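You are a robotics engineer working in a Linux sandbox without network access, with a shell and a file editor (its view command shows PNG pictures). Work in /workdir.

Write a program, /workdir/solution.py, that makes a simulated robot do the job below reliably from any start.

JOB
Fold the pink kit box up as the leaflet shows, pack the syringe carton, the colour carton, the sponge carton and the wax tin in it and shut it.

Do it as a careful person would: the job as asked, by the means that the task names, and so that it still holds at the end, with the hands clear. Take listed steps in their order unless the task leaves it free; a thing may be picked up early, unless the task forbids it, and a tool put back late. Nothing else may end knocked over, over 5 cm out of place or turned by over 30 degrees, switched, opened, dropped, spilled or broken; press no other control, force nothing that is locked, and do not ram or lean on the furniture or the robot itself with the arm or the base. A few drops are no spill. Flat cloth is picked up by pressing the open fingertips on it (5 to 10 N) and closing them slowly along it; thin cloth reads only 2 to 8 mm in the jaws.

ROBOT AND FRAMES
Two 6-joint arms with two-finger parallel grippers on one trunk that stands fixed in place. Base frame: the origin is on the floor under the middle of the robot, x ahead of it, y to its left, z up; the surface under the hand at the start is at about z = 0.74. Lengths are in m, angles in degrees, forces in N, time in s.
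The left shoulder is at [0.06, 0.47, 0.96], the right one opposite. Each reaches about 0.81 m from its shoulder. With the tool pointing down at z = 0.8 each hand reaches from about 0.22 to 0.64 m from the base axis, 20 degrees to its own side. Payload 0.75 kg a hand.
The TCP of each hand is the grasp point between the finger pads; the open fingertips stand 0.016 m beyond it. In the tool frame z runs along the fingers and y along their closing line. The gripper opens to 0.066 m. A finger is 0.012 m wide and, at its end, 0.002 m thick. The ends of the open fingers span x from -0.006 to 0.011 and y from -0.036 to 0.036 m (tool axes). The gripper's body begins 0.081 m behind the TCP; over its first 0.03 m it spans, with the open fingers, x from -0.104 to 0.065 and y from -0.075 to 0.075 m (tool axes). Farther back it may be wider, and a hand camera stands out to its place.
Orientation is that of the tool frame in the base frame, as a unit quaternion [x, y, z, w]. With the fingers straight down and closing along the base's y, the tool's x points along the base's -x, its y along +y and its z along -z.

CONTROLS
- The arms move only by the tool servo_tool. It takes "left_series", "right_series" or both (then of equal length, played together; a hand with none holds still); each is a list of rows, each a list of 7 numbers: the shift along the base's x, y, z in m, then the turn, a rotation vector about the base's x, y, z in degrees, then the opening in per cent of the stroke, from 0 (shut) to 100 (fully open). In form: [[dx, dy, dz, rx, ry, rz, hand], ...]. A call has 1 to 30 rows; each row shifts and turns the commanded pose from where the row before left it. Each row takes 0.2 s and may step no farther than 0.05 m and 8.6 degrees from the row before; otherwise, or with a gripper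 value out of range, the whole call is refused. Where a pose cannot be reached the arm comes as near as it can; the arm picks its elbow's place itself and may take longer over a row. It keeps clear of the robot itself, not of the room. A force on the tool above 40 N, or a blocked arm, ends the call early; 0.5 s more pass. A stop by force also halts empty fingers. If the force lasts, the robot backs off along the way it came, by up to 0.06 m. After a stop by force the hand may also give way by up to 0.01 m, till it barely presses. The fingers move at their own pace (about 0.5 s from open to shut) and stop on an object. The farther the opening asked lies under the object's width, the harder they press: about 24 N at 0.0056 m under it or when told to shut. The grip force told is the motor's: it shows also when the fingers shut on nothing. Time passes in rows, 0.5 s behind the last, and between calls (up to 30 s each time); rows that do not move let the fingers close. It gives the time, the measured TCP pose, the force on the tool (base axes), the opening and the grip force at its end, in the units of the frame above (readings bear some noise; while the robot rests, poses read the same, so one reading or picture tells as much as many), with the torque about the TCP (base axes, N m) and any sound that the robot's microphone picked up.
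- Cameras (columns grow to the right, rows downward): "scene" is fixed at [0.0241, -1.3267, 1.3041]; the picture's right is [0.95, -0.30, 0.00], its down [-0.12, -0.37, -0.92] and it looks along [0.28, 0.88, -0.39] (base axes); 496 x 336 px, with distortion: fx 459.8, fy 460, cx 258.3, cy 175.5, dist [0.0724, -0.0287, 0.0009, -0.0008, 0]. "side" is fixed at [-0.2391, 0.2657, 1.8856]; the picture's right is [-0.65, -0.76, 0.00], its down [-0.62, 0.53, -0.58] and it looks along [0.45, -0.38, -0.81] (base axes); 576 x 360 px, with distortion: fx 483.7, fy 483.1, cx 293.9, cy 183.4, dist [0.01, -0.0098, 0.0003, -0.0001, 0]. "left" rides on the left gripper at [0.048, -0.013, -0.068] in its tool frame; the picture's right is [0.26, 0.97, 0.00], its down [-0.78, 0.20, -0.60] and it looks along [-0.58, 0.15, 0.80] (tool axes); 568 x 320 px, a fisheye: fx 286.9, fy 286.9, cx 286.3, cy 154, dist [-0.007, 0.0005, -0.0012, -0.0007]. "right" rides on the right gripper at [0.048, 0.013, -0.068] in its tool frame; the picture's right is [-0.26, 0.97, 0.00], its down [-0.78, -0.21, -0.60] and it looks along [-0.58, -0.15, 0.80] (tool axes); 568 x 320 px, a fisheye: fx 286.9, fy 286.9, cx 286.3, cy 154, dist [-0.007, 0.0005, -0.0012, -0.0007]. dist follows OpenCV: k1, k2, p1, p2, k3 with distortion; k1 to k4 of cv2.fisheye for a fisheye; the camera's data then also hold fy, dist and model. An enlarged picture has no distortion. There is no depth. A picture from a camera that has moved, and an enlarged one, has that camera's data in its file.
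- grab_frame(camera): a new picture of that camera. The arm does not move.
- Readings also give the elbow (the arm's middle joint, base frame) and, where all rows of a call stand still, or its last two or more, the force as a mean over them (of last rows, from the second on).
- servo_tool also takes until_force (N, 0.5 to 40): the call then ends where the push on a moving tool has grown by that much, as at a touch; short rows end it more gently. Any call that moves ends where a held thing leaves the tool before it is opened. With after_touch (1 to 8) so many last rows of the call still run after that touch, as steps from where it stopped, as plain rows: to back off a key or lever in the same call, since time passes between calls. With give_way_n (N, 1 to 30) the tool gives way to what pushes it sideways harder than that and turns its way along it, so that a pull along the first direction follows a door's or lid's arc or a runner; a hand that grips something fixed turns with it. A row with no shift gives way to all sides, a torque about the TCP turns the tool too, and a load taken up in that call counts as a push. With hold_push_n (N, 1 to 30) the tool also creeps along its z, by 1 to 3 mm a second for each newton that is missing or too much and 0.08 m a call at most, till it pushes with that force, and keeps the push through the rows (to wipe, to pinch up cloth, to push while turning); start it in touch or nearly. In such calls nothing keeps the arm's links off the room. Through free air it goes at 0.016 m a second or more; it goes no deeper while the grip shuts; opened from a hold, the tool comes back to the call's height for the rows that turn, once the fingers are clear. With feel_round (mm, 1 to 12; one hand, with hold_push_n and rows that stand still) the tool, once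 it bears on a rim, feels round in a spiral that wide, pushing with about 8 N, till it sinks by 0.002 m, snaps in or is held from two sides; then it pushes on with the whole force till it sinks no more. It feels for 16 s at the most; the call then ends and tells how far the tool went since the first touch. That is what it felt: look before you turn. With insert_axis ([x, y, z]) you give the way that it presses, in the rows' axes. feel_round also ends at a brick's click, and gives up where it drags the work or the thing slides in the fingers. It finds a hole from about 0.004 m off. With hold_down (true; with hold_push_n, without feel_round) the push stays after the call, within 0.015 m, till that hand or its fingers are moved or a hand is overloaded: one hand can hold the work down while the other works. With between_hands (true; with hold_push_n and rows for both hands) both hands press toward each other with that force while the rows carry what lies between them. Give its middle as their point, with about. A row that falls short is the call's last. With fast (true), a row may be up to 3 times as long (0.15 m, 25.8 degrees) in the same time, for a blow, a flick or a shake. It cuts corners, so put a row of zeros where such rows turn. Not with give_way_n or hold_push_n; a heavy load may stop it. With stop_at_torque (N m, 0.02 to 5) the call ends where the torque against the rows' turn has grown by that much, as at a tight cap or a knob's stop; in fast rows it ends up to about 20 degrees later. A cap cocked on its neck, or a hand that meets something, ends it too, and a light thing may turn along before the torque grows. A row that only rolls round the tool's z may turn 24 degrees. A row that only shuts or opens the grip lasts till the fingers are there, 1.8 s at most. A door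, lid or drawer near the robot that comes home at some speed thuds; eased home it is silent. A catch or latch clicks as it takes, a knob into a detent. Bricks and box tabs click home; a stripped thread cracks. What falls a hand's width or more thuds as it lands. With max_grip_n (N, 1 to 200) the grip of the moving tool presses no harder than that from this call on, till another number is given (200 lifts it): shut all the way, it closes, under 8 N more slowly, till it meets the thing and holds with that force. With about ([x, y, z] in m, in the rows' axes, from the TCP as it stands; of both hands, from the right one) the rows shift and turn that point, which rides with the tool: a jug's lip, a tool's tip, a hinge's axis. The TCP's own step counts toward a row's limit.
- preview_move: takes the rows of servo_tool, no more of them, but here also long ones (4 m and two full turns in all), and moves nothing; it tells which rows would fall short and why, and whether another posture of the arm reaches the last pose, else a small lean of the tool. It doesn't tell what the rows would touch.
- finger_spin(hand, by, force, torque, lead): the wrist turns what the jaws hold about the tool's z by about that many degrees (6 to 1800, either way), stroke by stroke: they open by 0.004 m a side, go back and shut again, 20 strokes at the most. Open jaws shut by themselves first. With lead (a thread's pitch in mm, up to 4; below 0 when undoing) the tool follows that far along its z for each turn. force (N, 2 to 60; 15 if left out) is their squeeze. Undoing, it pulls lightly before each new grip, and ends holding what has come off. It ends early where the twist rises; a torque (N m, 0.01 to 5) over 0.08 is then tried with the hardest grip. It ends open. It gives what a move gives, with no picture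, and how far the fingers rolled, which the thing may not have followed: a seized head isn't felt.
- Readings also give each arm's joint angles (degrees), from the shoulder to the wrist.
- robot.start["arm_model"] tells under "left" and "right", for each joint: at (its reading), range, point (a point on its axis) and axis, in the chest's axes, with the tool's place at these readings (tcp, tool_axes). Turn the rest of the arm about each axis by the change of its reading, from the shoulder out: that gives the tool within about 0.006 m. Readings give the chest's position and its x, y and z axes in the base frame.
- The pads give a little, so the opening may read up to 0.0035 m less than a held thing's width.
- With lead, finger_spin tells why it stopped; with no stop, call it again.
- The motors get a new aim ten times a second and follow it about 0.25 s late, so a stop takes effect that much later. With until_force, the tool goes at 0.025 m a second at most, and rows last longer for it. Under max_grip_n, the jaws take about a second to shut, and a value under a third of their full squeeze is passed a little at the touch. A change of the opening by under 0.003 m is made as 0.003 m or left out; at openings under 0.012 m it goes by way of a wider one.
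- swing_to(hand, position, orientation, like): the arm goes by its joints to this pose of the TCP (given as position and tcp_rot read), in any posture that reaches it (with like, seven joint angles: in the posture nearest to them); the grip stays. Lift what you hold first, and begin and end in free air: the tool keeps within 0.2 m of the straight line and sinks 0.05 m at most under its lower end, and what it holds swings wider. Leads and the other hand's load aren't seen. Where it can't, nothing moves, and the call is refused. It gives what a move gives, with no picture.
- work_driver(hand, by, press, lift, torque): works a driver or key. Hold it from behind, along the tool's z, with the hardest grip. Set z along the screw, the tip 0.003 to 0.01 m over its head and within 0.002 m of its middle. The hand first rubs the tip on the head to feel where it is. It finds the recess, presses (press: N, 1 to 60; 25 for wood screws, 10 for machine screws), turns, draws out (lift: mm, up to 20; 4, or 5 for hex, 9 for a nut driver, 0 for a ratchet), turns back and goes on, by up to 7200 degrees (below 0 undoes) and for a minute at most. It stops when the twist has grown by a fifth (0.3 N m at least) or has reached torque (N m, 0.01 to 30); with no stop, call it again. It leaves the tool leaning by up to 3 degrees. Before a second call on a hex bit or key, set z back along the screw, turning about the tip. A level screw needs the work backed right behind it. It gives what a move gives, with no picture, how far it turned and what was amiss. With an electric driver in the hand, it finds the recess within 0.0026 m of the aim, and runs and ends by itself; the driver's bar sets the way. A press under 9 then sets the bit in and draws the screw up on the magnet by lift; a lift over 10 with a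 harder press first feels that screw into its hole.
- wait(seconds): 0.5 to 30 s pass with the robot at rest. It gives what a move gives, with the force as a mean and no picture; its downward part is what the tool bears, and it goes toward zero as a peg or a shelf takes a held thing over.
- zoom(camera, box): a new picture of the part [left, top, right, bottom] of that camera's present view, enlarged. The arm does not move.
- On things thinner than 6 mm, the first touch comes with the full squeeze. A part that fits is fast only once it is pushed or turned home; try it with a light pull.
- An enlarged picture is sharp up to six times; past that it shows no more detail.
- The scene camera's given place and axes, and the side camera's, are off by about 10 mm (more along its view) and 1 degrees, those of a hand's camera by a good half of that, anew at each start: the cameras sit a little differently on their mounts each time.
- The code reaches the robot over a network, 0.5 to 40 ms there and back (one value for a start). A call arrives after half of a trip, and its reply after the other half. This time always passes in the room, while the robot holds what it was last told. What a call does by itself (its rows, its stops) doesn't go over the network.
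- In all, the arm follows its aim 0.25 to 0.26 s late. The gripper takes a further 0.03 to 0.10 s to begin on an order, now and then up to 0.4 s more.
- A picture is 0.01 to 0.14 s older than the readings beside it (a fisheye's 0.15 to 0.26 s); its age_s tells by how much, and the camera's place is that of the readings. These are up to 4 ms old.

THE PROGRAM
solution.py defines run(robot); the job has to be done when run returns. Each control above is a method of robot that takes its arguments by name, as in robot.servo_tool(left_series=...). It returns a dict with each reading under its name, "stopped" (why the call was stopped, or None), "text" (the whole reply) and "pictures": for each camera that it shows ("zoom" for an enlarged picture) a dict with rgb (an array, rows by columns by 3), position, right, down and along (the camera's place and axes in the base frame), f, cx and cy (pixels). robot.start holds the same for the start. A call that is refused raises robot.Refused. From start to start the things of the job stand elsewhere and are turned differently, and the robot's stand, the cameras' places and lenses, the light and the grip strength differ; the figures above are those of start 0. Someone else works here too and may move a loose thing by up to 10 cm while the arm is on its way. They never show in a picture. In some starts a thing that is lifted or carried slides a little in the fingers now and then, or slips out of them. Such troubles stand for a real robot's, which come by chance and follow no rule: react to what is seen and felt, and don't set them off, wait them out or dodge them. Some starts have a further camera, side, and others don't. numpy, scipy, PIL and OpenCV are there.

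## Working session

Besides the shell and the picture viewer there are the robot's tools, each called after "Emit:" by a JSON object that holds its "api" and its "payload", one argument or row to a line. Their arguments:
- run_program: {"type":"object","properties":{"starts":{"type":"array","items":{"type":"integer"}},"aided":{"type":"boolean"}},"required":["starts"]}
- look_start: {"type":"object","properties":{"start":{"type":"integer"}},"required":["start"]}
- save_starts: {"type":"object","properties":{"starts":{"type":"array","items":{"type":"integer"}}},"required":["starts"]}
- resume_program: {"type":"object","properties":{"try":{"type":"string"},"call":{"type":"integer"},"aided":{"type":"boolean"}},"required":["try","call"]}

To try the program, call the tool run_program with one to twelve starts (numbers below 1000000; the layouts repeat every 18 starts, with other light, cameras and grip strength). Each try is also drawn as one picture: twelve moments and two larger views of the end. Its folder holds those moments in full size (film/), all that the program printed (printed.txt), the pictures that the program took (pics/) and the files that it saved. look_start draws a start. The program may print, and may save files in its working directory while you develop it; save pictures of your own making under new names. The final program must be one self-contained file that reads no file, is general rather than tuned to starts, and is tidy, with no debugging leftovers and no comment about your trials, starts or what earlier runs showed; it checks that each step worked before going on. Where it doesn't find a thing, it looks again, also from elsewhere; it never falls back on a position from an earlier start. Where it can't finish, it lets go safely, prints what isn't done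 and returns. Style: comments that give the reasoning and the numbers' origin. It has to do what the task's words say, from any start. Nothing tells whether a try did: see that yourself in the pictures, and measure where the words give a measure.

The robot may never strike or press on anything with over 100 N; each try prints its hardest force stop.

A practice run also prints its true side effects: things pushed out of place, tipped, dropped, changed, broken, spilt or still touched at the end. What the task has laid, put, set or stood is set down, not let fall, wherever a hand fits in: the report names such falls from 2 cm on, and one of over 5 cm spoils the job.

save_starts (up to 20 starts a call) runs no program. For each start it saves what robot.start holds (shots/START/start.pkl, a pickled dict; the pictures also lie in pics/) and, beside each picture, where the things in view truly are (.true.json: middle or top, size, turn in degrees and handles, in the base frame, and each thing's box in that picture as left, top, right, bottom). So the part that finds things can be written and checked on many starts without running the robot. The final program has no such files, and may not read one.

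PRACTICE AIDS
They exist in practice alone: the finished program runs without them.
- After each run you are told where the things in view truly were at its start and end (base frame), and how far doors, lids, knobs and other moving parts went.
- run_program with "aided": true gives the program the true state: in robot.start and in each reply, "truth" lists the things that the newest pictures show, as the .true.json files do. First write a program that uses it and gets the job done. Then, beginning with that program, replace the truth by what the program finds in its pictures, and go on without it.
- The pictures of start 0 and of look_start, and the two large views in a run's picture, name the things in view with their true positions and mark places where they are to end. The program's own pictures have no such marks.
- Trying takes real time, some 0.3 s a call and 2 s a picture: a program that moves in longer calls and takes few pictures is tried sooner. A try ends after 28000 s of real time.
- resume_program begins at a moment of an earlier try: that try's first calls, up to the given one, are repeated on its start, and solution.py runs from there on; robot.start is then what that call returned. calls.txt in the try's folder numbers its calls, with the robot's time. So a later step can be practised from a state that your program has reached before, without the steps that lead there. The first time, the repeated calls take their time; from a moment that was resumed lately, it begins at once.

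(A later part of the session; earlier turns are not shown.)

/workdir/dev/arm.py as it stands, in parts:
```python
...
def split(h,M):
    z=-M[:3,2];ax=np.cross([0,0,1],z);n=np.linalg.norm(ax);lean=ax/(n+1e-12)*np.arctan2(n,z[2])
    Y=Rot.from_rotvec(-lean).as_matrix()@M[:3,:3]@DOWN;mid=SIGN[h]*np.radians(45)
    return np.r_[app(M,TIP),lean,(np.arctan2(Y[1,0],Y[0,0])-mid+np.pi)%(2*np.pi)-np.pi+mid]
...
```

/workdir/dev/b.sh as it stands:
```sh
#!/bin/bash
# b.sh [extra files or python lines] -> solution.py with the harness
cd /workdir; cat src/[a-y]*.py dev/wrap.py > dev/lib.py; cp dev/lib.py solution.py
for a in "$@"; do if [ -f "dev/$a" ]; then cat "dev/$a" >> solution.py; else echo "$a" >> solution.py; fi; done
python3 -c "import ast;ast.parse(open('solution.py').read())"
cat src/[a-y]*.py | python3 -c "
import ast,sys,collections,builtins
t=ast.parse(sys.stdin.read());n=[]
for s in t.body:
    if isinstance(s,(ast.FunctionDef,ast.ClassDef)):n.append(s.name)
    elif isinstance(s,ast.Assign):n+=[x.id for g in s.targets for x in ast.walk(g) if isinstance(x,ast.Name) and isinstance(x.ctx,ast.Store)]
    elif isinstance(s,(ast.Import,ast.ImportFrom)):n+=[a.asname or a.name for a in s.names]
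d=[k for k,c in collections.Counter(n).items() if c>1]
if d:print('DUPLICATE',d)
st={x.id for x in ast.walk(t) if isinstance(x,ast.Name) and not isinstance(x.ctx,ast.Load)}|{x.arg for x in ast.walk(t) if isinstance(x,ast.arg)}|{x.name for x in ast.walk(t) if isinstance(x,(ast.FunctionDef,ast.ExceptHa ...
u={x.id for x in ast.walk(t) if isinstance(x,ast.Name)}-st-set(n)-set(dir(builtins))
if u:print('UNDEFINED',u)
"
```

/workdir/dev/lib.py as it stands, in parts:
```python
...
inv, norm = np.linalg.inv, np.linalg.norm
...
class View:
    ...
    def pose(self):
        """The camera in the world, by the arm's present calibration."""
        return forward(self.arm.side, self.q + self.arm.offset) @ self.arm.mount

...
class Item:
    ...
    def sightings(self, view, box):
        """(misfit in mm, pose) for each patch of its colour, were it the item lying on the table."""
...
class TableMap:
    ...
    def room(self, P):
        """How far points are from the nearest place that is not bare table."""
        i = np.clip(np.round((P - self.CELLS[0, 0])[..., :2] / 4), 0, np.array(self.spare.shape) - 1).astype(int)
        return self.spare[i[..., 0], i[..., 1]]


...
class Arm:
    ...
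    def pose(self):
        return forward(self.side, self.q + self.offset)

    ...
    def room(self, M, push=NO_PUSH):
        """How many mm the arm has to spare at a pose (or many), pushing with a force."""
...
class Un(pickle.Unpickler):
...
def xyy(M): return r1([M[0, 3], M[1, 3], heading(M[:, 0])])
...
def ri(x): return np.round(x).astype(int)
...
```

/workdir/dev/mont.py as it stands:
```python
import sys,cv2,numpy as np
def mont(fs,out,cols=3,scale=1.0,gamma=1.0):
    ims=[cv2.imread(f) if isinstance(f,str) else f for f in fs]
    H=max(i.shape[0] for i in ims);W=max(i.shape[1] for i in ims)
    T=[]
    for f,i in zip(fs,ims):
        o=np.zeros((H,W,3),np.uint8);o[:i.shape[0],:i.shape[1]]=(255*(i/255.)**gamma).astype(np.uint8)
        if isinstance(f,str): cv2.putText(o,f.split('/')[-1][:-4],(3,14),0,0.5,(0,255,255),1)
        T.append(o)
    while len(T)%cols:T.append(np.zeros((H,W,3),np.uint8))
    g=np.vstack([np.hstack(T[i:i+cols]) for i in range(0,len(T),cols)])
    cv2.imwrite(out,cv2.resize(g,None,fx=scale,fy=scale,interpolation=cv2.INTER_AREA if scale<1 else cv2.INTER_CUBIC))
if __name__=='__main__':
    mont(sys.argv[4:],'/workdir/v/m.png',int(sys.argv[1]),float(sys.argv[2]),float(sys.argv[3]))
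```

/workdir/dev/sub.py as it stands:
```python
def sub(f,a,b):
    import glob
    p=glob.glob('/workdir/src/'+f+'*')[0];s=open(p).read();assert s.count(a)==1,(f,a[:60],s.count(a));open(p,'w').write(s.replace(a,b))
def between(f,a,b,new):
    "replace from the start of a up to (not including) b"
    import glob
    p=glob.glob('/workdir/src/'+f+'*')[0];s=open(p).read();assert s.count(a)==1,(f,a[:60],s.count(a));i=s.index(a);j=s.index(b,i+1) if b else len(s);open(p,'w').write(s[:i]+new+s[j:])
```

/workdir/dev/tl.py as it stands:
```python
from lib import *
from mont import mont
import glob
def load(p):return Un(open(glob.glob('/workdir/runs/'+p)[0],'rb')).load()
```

```bash
cd /workdir; cat src/g_mover.py
```

```text
# ------------------------------------------------------------------------------------ moving things

# What the flat blank and the low fingers round it take up of the table: half width, v from, v to.
WORK_AREA = np.array([(155, -320, 165), (105, -320, 195), (50, -320, 245)])
BOX_AREA = np.array([(150, -320, 105)])  # the same once the front wall is up
ITEM_GRIP = 8  # N: ample for things of some tens of grams, and gentle on light cartons


def beyond_area(area, B, P):
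    """How far points P (world) lie outside an area round the box at pose(s) B; the least of them."""
    u, v, _ = np.moveaxis(apply(inv(B)[..., None, :, :], P), -1, 0)
    return np.min([np.max([abs(u) - half, low - v, v - high], 0) for half, low, high in area], 0).min(-1)


def between(A, B, count):
    """Poses on the table, evenly from A to B."""
    a, b = ([*M[:2, 3], heading(M[:, 0])] for M in (A, B))
    return planar(*np.linspace(a, b, count).T)


class Mover(Bench):
    """Moves the things and the box to where the arms can work on them."""

    def __init__(self, robot):
        super().__init__(robot)
        self.site = None  # where the box is to be for the work that needs both arms
        self.carried = None  # arm, item, grasp, width, and the place that it was taken from

    # ---- things

    def grasps(self, item, packing=False):
        """Tool poses in the item's frame, the width that each grips, and how awkward each is."""
        slack = (0, 25, -25, 45, -45) if item.size[0] > 100 and not packing else (0,)
        grips = item.grips if item.round or not packing else item.grips[:1]
        leans, rolls = ((0, 10, -10), (0,)) if packing else ((0, 15, -15, 30, -30, 42, -42), (0, 13, -13))
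        poses, widths, costs = [], [], []
        for grip, flip, lean, roll, along in itertools.product(grips, (0, 180), leans, rolls, slack):
            width = item.size[1] if item.round or grip else item.size[0]
            R = rot(Z, grip + flip - 90) @ rot(X, roll) @ rot(Y, lean) @ DOWN
            # The fingertips end 5 mm above the table, the last 16 mm of the pads round the middle.
            tip = (along, 0, 5 + (width / 2 + 6) * np.sin(np.radians(abs(roll)))) + 8 * R[:, 2] * (1, 1, 0)
            M = frame(R, tip - R @ TIP)
            if apply(M, HULL[HULL[:, 2] < -60])[:, 2].min() > 28:
                poses.append(M)
                widths.append(width)
                costs.append(abs(lean) * 0.4 + abs(roll) * 1.2 + abs(along) * 0.3 + (width > 50) * 5)
        return np.array(poses), np.array(widths), np.array(costs)

    def clear_of_others(self, item, P):
        """How far points (..., n, 3) are from the other things; the least of them."""
        spare = [np.full(P.shape[:-1], 100.0)]
        for thing in self.items:
            if thing is not item:
                spare.append((abs(apply(inv(thing.pose), P)[..., :2]) - thing.size[:2] / 2).max(-1))
        return np.min(spare, (0, -1))

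    def grasp_room(self, arm, item, M, width):
        """Room for the arm, and for its fingers to close on the item, at world poses M."""
        reach = np.stack([width / 2 + 2, width / 2 + 9, np.minimum(width + 16, OPEN) / 2 + 7], -1)
        corners = grid([-8, 14], [-1, 1], [8]).reshape(-1, 3)
        fingers = corners * np.stack(np.broadcast_arrays(1, reach, 1), -1)[..., None, :]
        fingers = apply(M[..., None, :, :], fingers.reshape(*reach.shape[:-1], -1, 3))
        spare = [arm.room(M), arm.room(shift(0, 0, 70) @ M), 2 * self.clear_of_others(item, fingers),
                 2 * self.box.clearance(fingers).min(-1),
                 self.box.clearance(apply(M[..., None, :, :], HULL[HULL[:, 2] < -60])).min(-1) - 20]
        return np.min(spare, 0)

    def best_grasp(self, arm, item, packing=False):
        """(pose in the item's frame, width) of the arm's best grasp, or None."""
        G, widths, costs = self.grasps(item, packing)
        room = self.grasp_room(arm, item, item.pose @ G, widths)
        costs = costs + abs(arm.yaw_of(item.pose @ G)) / 60
        k = np.argmax(np.minimum(room, 12) - costs + 100 * np.minimum(room, 0))
        return (G[k], widths[k]) if room[k] > -2 else None

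    def free_spot(self, arm, item, grasp, width, keep_free):
        """Where the arm best sets the item down: out of the way and handy for the left hand, or
        failing that nearer to the left arm. Returns None if there is no such place.
        """
        places = grid(np.arange(200, 640, 12), np.arange(-120, 400, 12), np.arange(0, 360, 30)).reshape(-1, 3)
        places = places[norm(places[:, :2] - SHOULDER['left'][:2], axis=1) < 620]
        B = planar(*places.T)
        rim = apply(B[:, None], item.rim)
        # Other things are kept far enough off for a finger to fit between.
        corners = self.box.corners
        box_area = [(abs(corners[:, 0]).max(), corners[:, 1].min(), corners[:, 1].max())]
        spare = np.min([self.table.room(rim).min(-1) - 10, self.clear_of_others(item, rim) - 24,
                        beyond_area(box_area, self.box.pose, rim) - 18], 0)
        B, rim, spare = B[spare > 0], rim[spare > 0], spare[spare > 0]
        spare = np.minimum(spare, self.grasp_room(arm, item, B @ grasp, width))
        G, widths, costs = self.grasps(item, True)
        handy = self.grasp_room(self.left, item, B[:, None] @ G[costs < 9], widths[costs < 9]).max(-1) - 4
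        away = np.min([beyond_area(area, M, rim) for area, M in keep_free], 0)
        score = (np.minimum(spare, 8) + np.minimum(handy, 8) + np.minimum(away, 15)
                 - 0.01 * norm(B[:, :2, 3] - item.pose[:2, 3], axis=1) - 1000 * (spare < 0))
        good = np.min([spare, handy, away], 0) > 0
        if good.any():
            # The fewer of the good places it blocks, the more room is left for the things to follow.
            others = apply(inv(B[good])[:, None], np.unique(B[good, :3, 3], axis=0)[::3])
            score[good] += 100 - 20 * (abs(others) < item.size / 2 + 48).all(-1).mean(-1)
        if len(B) == 0 or score.max() < -500:
            return None
        return B[score.argmax()]

    def pick(self, arm, item, grasp, width):
        """Takes the item, unless a last look shows that it has been moved. Tells if it is held."""
        opening = min(width + 16, OPEN)
        self.park(self.other(arm))
        before = item.pose
        R = (before @ grasp)[:3, :3]
        self.fly(arm, frame(R, before[:3, 3] - R @ (-35, 0, 103)), OPEN)  # all of it in the picture
        view = arm.look()
        if not self.sight(item, [view], 4):
            # Partly hidden, it is seen too poorly to correct its pose, but well enough to be sure of it.
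            if not any(norm(M[:2, 3] - before[:2, 3]) < 20 for _, M in item.sightings(view, self.box)):
                return False
        if item.standing:
            return False
        # The outline does not tell a thing's ends apart, nor the tin's turn.
        turned = 0 if item.round else wrap(heading(item.pose[:, 0]) - heading(before[:, 0]), 180)
        item.pose = planar(*item.pose[:2, 3], heading(before[:, 0]) + turned)
        M = item.pose @ grasp
        if norm(item.pose[:2, 3] - before[:2, 3]) > 15 or abs(turned) > 15 or arm.room(M) < -6:
            return False
        arm.reach([arm.within_reach(shift(0, 0, z) @ M) for z in (55, 22)], opening, within=1.5)
        arm.reach(M, step=8)
        arm.grip(0, ITEM_GRIP, rows=9)
        if abs(arm.width - width + 1) < 6:
            self.carried = (arm, item, grasp, width, item.pose)
            return True
        self.let_go(arm, opening)
        return False

    def let_go(self, arm, opening):
        arm.grip(opening, rows=3)
        self.carried = None
        arm.reach(shift(0, 0, 60) @ arm.pose, step=12)

    def haul(self, poses, step):
        """Moves the hand that holds an item. Tells whether it still holds it."""
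        arm, item, _, width, _ = self.carried
        arm.slipped_at = apply(poses[0], TIP)
        arm.reach(poses, within=1.5, step=step, turn=5)
        if abs(arm.width - width + 1) > 7:
            item.fell(arm.slipped_at)
            self.let_go(arm, OPEN)
        return self.carried is not None

    def hold_over(self, target, height):
        """Takes the held item over a place, with its underside at a height. Tells if it is held."""
        arm, _, grasp, _, _ = self.carried
        over = [shift(0, 0, height + apply(grasp, TIP)[2] - apply(P, TIP)[2]) @ P for P in (arm.goal, target @ grasp)]
        return self.haul(over[:1], 10) and self.haul(over[1:], 15)

    def bring(self, target, height):
        """Carries the held item at a height, and sets it down at the target."""
        arm, item, grasp, width, _ = self.carried
        if self.hold_over(target, height) and self.haul([shift(0, 0, 9) @ target @ grasp], 8):
            arm.move([target @ grasp] * 3, step=3)
            item.pose, item.fallen = planar(*target[:2, 3], heading(target[:, 0])), False
            self.let_go(arm, min(width + 10, OPEN))

    def rake(self, item):
        """Draws an item 35 mm under the shut fingertips, to where it is easier to take.

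        One that leans on a wall slides down flat on the way, and one on its edge is laid over.
        """
        turns = heading(item.pose[:, 0]) + (np.array([90, 270]) if item.standing else np.arange(0, 360, 20))
        item.pose = planar(*item.pose[:2, 3], heading(item.pose[:, 0]))
        middle, ways = item.pose[:3, 3], np.c_[35 * unit(turns), 0 * turns]
        ends = frame(p=ways) @ item.pose
        G, widths, _ = self.grasps(item)
        rim = apply(ends[:, None], item.rim)
        room = np.max([self.grasp_room(arm, item, ends[:, None] @ G, widths) for arm in self.rig.arms], (0, 2))
        way = ways[np.argmax(np.minimum(room, 5) + np.minimum(self.box.clearance(middle + ways), 60)
                             + 0.3 * np.minimum(self.clear_of_others(item, rim), 5)
                             - 1000 * (self.table.room(rim).min(-1) < 5))]
        for lean, arm, yaw in itertools.product((0, 20, 40, 55), self.rig.arms, (0, 45, -45, 90, -90)):
            M = hand(middle, yaw, lean, heading(SHOULDER[arm.side] - middle))
            if arm.room(frame(p=np.array([20 * Z, 90 * Z, way + 20 * Z])) @ M).min() > 0:
                break
        else:
            raise Trouble('neither arm reaches the %s' % item.name)
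        self.park(self.other(arm))
        self.fly(arm, shift(0, 0, 85) @ M, 0, within=2)
        drawn = 0
        for _ in range(45):
            # The aim stays a little under the tips, so they sink until they bear with some 7 N.
            height = apply(arm.pose, TIP)[2]
            arm.move([frame(p=way * drawn / 7 + (height - 1.5) * Z) @ M] * 3, push=-4 * Z)
            drawn += drawn > 0 or apply(arm.pose, TIP)[2] > height - 0.7
            if drawn > 7 or height < 13:
                break
        self.lift_off(arm)
        item.pose = frame(p=way * min(drawn / 7, 1)) @ item.pose

    def lies_packed(self, item):
        """Whether it was set down in its slot, or at least lies in the box where no hand can get at it.

        The limits allow for the 4 mm by which a sighting errs.
        """
        M = inv(self.box.pose) @ item.pose
        u, v, _ = apply(M, item.rim).T
        if item.fallen or not self.box.locked.any() or abs(u).max() > 95 or v.min() < -81 or v.max() > 74:
            return False
        turn = 0 if item.round else wrap(heading(M[:, 0]) - item.slot[2] + item.grips[0] - 90, 180)
        in_slot = norm(M[:2, 3] - item.slot[:2]) < 11 and abs(turn) < 15
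        return in_slot or not any(self.best_grasp(arm, item) for arm in self.rig.arms)

    def stow(self, item, keep_free):
        """Gets an item out of the areas given, to where the left hand can take it for packing."""
        def done():
            item.packed = self.lies_packed(item)
            away = min(beyond_area(area, M, apply(item.pose, item.rim)) for area, M in keep_free)
            return item.packed or away > -4 and not item.fallen and self.best_grasp(self.left, item, True)

        misses = rakes = 0
        if not done():
            self.find(item)
        for _ in range(10):
            if done():
                return
            grasps = [(arm, grasp) for arm in self.rig.arms if (grasp := self.best_grasp(arm, item))]
            if not grasps or misses == 2 or item.standing:
                self.rake(item)
                misses, rakes = 0, rakes + 1
                item.fallen &= rakes < 4  # it is flat by now, but too closely hemmed in to be lifted
            else:
                for arm, grasp in grasps:
                    spot = self.free_spot(arm, item, *grasp, keep_free)
                    if spot is not None and (item.fallen or norm(untwist(inv(spot) @ item.pose)) > 15):
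                        break
                else:
                    break
                misses = 0 if self.pick(arm, item, *grasp) else misses + 1
                if not misses:
                    self.bring(spot, 32 + (self.box.top if self.box.top > 10 else 0))
            self.find(item)
        if not done():
            raise Trouble('the %s could not be put out of the way' % item.name)

    def make_way(self, area, poses):
        """Stows every loose thing that lies in the area round any of these poses of the box."""
        keep_free = [(area, M) for M in poses] + [(WORK_AREA if self.box['wall top'] < 70 else BOX_AREA, self.site)]
        for item in sorted(self.items, key=lambda item: norm(item.pose[:3, 3] - SHOULDER['left'])):
            if not item.packed:
                self.stow(item, keep_free)

    # ---- the box

    def work(self, arm, poses, opening=None, push=None, **options):
        """Arm.move with poses and force in the box frame."""
        B = self.box.pose
        return arm.move(B @ np.asarray(poses), opening, None if push is None else B[:3, :3] @ push, **options)

    def hover(self, arm, M, opening):
        """Goes to a pose of the box frame and looks; if the box has been moved, goes after it."""
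        for _ in range(3):
            before = self.box.pose
            self.fly(arm, before @ M, opening)
            if not self.box.update(arm.look()):
                self.observe(arm)
                if norm(untwist(inv(before) @ self.box.pose)) < 4:
                    return self.fly(arm, self.box.pose @ M, opening)
            elif norm(untwist(inv(before) @ self.box.pose)) < 8:
                return None
            if arm.room(self.box.pose @ M) < 0:
                break
        raise Trouble('the box is not where it was')

    def press(self, arm, pose_at, force, lean=0, sideways=NO_PUSH):
        """Sets the fingertips down on flat card, pose_at(height of the tips), and keeps them pressed.

        The aim first goes as far under the card as the soft arm needs for that force; the robot's
        own control, which pushes along the fingers, then only has to trim it.
        """
        arm.reach(self.box.pose @ pose_at(8), within=1.5)
        self.work(arm, [pose_at(z) for z in (5.5, CARD, CARD, CARD, CARD)], push=sideways - (force - 1) * Z)
        self.work(arm, [pose_at(CARD)] * 4, **holding(force, lean))

    def unload(self, arm):
        """Takes the force off until the tips have just left the card."""
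        M, pressed = arm.goal, apply(arm.pose, TIP)[2]
        for rise in range(2, 16, 3):
            arm.move([shift(0, 0, rise) @ M] * 3, push=NO_PUSH)
            if apply(arm.pose, TIP)[2] > pressed + 0.7:
                break
        arm.trust = 0

    def release(self, arm):
        """Opens the jaws about the fingertip that bears the load. Opened under load, they would
        drive that tip into the card, where it sticks fast.
        """
        self.unload(arm)
        was, clear = arm.width, shift(0, 0, 3) @ arm.goal
        arm.move([clear] * 2)
        widths = np.linspace(was, OPEN, int((OPEN - was) / 5) + 2)[1:]
        arm.move([clear @ shift(0, -arm.finger * (w - was) / 2, 0) for w in widths], widths, max_grip_n=200)
        arm.finger = 0

    def lift_off(self, arm, height=70):
        """Takes the force off before moving away: a pressed tip would drag the card along."""
        self.unload(arm)
        arm.finger = 0
        arm.reach(shift(0, 0, height) @ arm.pose)

    def room_at(self, B, needs):
        """The least room, with the box at pose(s) B, for it and for (arm, pose, force) in its frame."""
        corners = apply(B[..., None, :, :], self.box.corners)
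        # The rim may overhang the table's edge, but not the parts that get pressed on.
        pressed = apply(B[..., None, :, :], grid([-75, 75], [-200, 70], [0]).reshape(-1, 3))
        spare = [self.rig.leaflet.distance(corners).min(-1) - 10, corners[..., 0].min(-1) - 110,
                 self.table.room(pressed).min(-1) - 5]
        return np.min(spare + [arm.room(B @ M, B[..., :3, :3] @ push) for arm, M, push in needs], 0)

    def best_place(self, needs, near, yaws=tuple(range(-20, 21, 4))):
        """The box's pose with the most room, up to 18 mm, and of those the nearest to a given one."""
        places = grid(np.arange(280, 480, 10), np.arange(-300, 100, 10), yaws).reshape(-1, 3)
        B = planar(*places.T)
        room = self.room_at(B, needs)
        way = norm((places - (*near[:2, 3], heading(near[:, 0]))) * (1, 1, 4), axis=1)
        k = np.argmax(np.minimum(room, 18) + 10 * np.minimum(room - 1, 0) - 0.08 * way)
        if room[k] < -8:
            raise Trouble('there is no place for the box at which the arms can do the next step')
        return B[k]

    def ensure(self, needs):
        """Moves the box, and things in its way, until it lies where these poses can be taken."""
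        area = WORK_AREA if self.box['wall top'] < 70 else BOX_AREA
        for attempt in range(6):
            box, room = self.box, self.room_at(self.box.pose, needs)
            target = box.pose if room > 0 else self.best_place(needs, between(box.pose, self.site, 4)[2])
            # The margins in Arm.room leave a few mm in hand, for where no place is much better.
            if room > min(self.room_at(target, needs) - 4, 0 if attempt < 3 else -5):
                return self.make_way(area, [box.pose])
            hold, move = self._best_hold(self._side_holds(), target), self.carry
            if not hold:
                # Dragging cannot turn the box. If that is needed, it brings a side within reach.
                level = planar(*target[:2, 3], heading(box.pose[:, 0]))
                with suppress(Trouble):
                    level = self.best_place(needs, box.pose, [heading(box.pose[:, 0])])
                hold, move = self._best_hold(self._flat_holds(), level), self.drag
            if not hold:
                raise Trouble('neither arm can move the box')
            self.make_way(area, between(box.pose, hold[-1], 5))
            self.park(self.other(hold[0]))
            riders = [(item, inv(box.pose) @ item.pose) for item in self.items if item.packed]
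            move(*hold)
            for item, M in riders:
                item.pose = box.pose @ M
        raise Trouble('the box could not be moved to where the arms can work on it')

    def _side_holds(self):
        """(cost, arm, pose, force) for taking a raised side by its faces, 20 mm below its top."""
        box = self.box
        return [(abs(v) / 8, arm, hand(box.points(name, (s * 118, v, CARD / 2)), yaw, s * (90 - box[name])), NO_PUSH)
                for name, s in (('near side', -1), ('far side', 1)) if box[name] > 65
                for arm, v, yaw in itertools.product(self.rig.arms, (0, -40, 40), (90, -90))]

    def _flat_holds(self):
        """The same for pressing two fingertips on bare, flat card."""
        places = (-160,) if any(item.packed for item in self.items) else (-60, 0, -150, 60)
        return [(abs(v + 60) / 10 + lean / 5, arm, hand((0, v, 0), 0, lean, 180), -14 * Z)
                for arm in self.rig.arms for v in places for lean in (0, 25) if v < 60 or self.box.top < 30]

    def _best_hold(self, holds, target):
        """The arm and pose with room for the longest part of the way, and where that part ends."""
        way = between(self.box.pose, target, 7)
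        rooms = np.array([np.minimum.accumulate(arm.room(way @ M, push)) for _, arm, M, push in holds])
        if not holds or rooms[:, 1].max() <= 0:
            return None
        k = np.argmax(100 * (rooms > 0).sum(1) + np.clip(rooms[:, -1], 0, 15) - [hold[0] for hold in holds])
        return holds[k][1], holds[k][2], way[(rooms[k] > 0).sum() - 1]

    def drag(self, arm, M, target):
        """Slides the box under two pressed fingertips: card grips them better than the table."""
        self.hover(arm, shift(0, 0, 70) @ M, OPEN)
        self.press(arm, lambda z: shift(0, 0, z) @ M, 13)
        way = (target @ M - self.box.pose @ M)[:3, 3]
        arm.move([arm.goal] * 2, push=6 * way / (norm(way) + 1e-9) - 14 * Z)
        arm.move(target @ shift(0, 0, CARD) @ M, step=5, **holding(12))
        self.lift_off(arm)
        self.box.pose = target
        self.observe(arm)

    def carry(self, arm, M, target):
        """Slides and turns the box by a raised side."""
        self.hover(arm, M @ shift(0, 0, -70), OPEN)
        arm.reach(self.box.pose @ M @ shift(0, 0, -30), 36)
        arm.reach(self.box.pose @ M, within=2, step=12)
        arm.grip(0, 16, rows=7)
        arm.reach(between(self.box.pose, target, 3)[1:] @ shift(0, 0, 2) @ M, step=10, turn=3)
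        arm.reach(target @ M, within=2)
        self.box.pose = target
        arm.grip(30, rows=3)
        arm.reach(target @ M @ shift(0, 0, -50), step=15)
        self.observe(arm)


def holding(force, lean=0):
    """Options under which the robot keeps a downward force, also after the call."""
    return {'hold_push_n': float(force * np.cos(np.radians(lean))), 'hold_down': True}
```

```bash
cd /workdir/dev; cat > /tmp/a.py <<'EOF'
from tl import *
import time
vs, box, items = load('090_start65/v.pkl'); it = items[1]
for v in vs: print([(round(float(m), 1), xyy(Q).tolist()) for m, Q in it.sightings(v, box)])
tot=np.zeros(4,int); t0=time.time()
for p in sorted(glob.glob('/workdir/runs/08[789]*/s1.pkl')):
    job,n,T,_=Un(open(p,'rb')).load(); out=[]
    for it in job.items:
        t=np.array(T[it.name]['centre'][:2])*1000
        S=[(m,M) for v in job.views for m,M in it.sightings(v,job.box) if 150<M[0,3]<760 and -600<M[1,3]<420]
        good=[m for m,M in S if norm(M[:2,3]-it.pose[:2,3])<8]; 
        bad=[(round(float(m),1),ri(M[:2,3]-it.pose[:2,3]).tolist()) for m,M in S if norm(M[:2,3]-it.pose[:2,3])>=8 and m<4.5]
        out.append('%s %d/%d %s'%(it.name[:3],sum(m<2.5 for m in good),len(good),bad or ''))
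    print(p.split('/')[-2],*out)
print(time.time()-t0)
EOF
PYTHONPATH=.:$PYTHONPATH python3 /tmp/a.py
```

```text
[(1.1, [273.2, 227.3, 90.5])]
[(5.7, [277.5, 222.5, 75.0])]
[(1.0, [273.0, 227.4, 90.1]), (7.0, [405.2, 329.6, 15.2])]
087_start20 syr 3/8 [(4.3, [-6, -5])] col 4/5  spo 3/6  wax 5/6 
087_start21 syr 3/5  col 0/3  spo 2/6  wax 3/4 
087_start22 syr 1/6  col 1/4  spo 7/11  wax 3/8 [(3.9, [-8, -2])]
087_start23 syr 2/9  col 3/5  spo 3/6  wax 2/4 
087_start27 syr 1/8  col 1/6  spo 1/6  wax 1/6 
087_start32 syr 4/7  col 2/4  spo 2/6  wax 2/6 
087_start33 syr 2/9  col 1/5  spo 0/0  wax 3/4 
087_start35 syr 1/5  col 3/5  spo 2/5  wax 3/3 
087_start47 syr 5/9  col 2/6  spo 2/3  wax 6/10 
088_start36 syr 0/1  col 2/3  spo 3/6 [(1.2, [13, -4]), (0.8, [9, -3])] wax 2/6 
088_start37 syr 1/5  col 2/6  spo 4/6  wax 3/7 
088_start42 syr 3/7  col 0/3  spo 3/4  wax 4/8 
088_start43 syr 0/5  col 3/9  spo 3/5  wax 5/6 [(3.8, [-11, -8])]
088_start44 syr 3/8  col 3/3  spo 3/6  wax 2/4 
088_start46 syr 3/6  col 3/6  spo 6/8  wax 4/8 
088_start48 syr 3/5  col 0/2  spo 5/8  wax 1/6 
088_start49 syr 2/6 [(3.5, [-8, 3])] col 2/8 [(3.6, [103, 403])] spo 1/5  wax 3/5 
088_start52 syr 1/6  col 5/6  spo 3/5  wax 2/4 
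088_start53 syr 2/7  col 2/6  spo 3/7  wax 3/4 
089_start36 syr 0/1  col 2/3  spo 4/6 [(1.5, [12, -3]), (0.9, [10, -3])] wax 2/6 
089_start61 syr 0/6  col 1/6  spo 3/6  wax 5/6 [(2.5, [-11, -6])]
089_start64 syr 3/4  col 4/6 [(3.0, [-161, 157])] spo 5/7  wax 5/7 
089_start65 syr 4/6  col 1/5  spo 2/4  wax 7/9 
32.65624165534973
```

```bash
cd /workdir/dev; cat > /tmp/e.py <<'EOF'
from sub import *
between('f_', "        found = [(misfit + (0 if item.pose is None", "        if self.box.locked.any():", '''        found = []
        for misfit, M in (sighting for view in views for sighting in item.sightings(view, self.box)):
            # Off the bare table, a patch of its colour is more likely to be something else.
            misfit += 2 * (self.table is not None and self.table.room(M[:3, 3]) == 0)
            if misfit < worst and 150 < M[0, 3] < 760 and -600 < M[1, 3] < 420:
                found.append((misfit + (0 if item.pose is None else 0.004 * norm(M[:2, 3] - item.pose[:2, 3])), M))
''')
EOF
PYTHONPATH=.:$PYTHONPATH python3 /tmp/e.py; ./b.sh; cat > /tmp/a.py <<'EOF'
from tl import *
job,n,T,_=load('088_start48/s1.pkl')
print([k for k in T if 'pink' not in k])
for k in T:
    if 'pink' not in k and 'carton' not in k and 'tin' not in k: print(T[k])
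for i in range(1,10):
    job,n,T,_=load('088_start48/s%d.pkl'%i)
    print(i,n,[(k,T[k].get('centre'),T[k].get('yaw')) for k in T if 'leaf' in k], xyy(job.rig.leaflet.pose), job.rig.leaflet.half)
EOF
PYTHONPATH=.:$PYTHONPATH python3 /tmp/a.py
```

```text
['syringe carton', 'colour carton', 'sponge carton', 'wax tin', 'box leaflet']
{'name': 'box leaflet', 'centre': [0.606, -0.316, 0.873], 'size': [0.42, 0.193, 0.265], 'yaw': -90.0, 'tilt': 0, 'foot_top_z': [0.74, 1.005]}
1 62 [('box leaflet', [0.606, -0.316, 0.873], -90.0)] [ 502.3 -319.2   89.9] 230.0
2 212 [('box leaflet', [0.606, -0.316, 0.873], -90.0)] [ 502.3 -319.2   89.9] 230.0
3 484 [('box leaflet', [0.606, -0.316, 0.873], -90.0)] [ 502.3 -319.2   89.9] 230.0
4 575 [('box leaflet', [0.606, -0.316, 0.873], -90.0)] [ 502.3 -319.2   89.9] 230.0
5 640 [('box leaflet', [0.606, -0.316, 0.873], -90.0)] [ 502.3 -319.2   89.9] 230.0
6 700 [('box leaflet', [0.606, -0.316, 0.873], -90.0)] [ 502.3 -319.2   89.9] 230.0
7 961 [('box leaflet', [0.62, -0.322, 0.873], -93.0)] [ 502.3 -319.2   89.9] 230.0
8 1095 [('box leaflet', [0.62, -0.322, 0.873], -93.0)] [ 502.3 -319.2   89.9] 230.0
9 1167 [('box leaflet', [0.62, -0.322, 0.873], -93.0)] [ 502.3 -319.2   89.9] 230.0
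```

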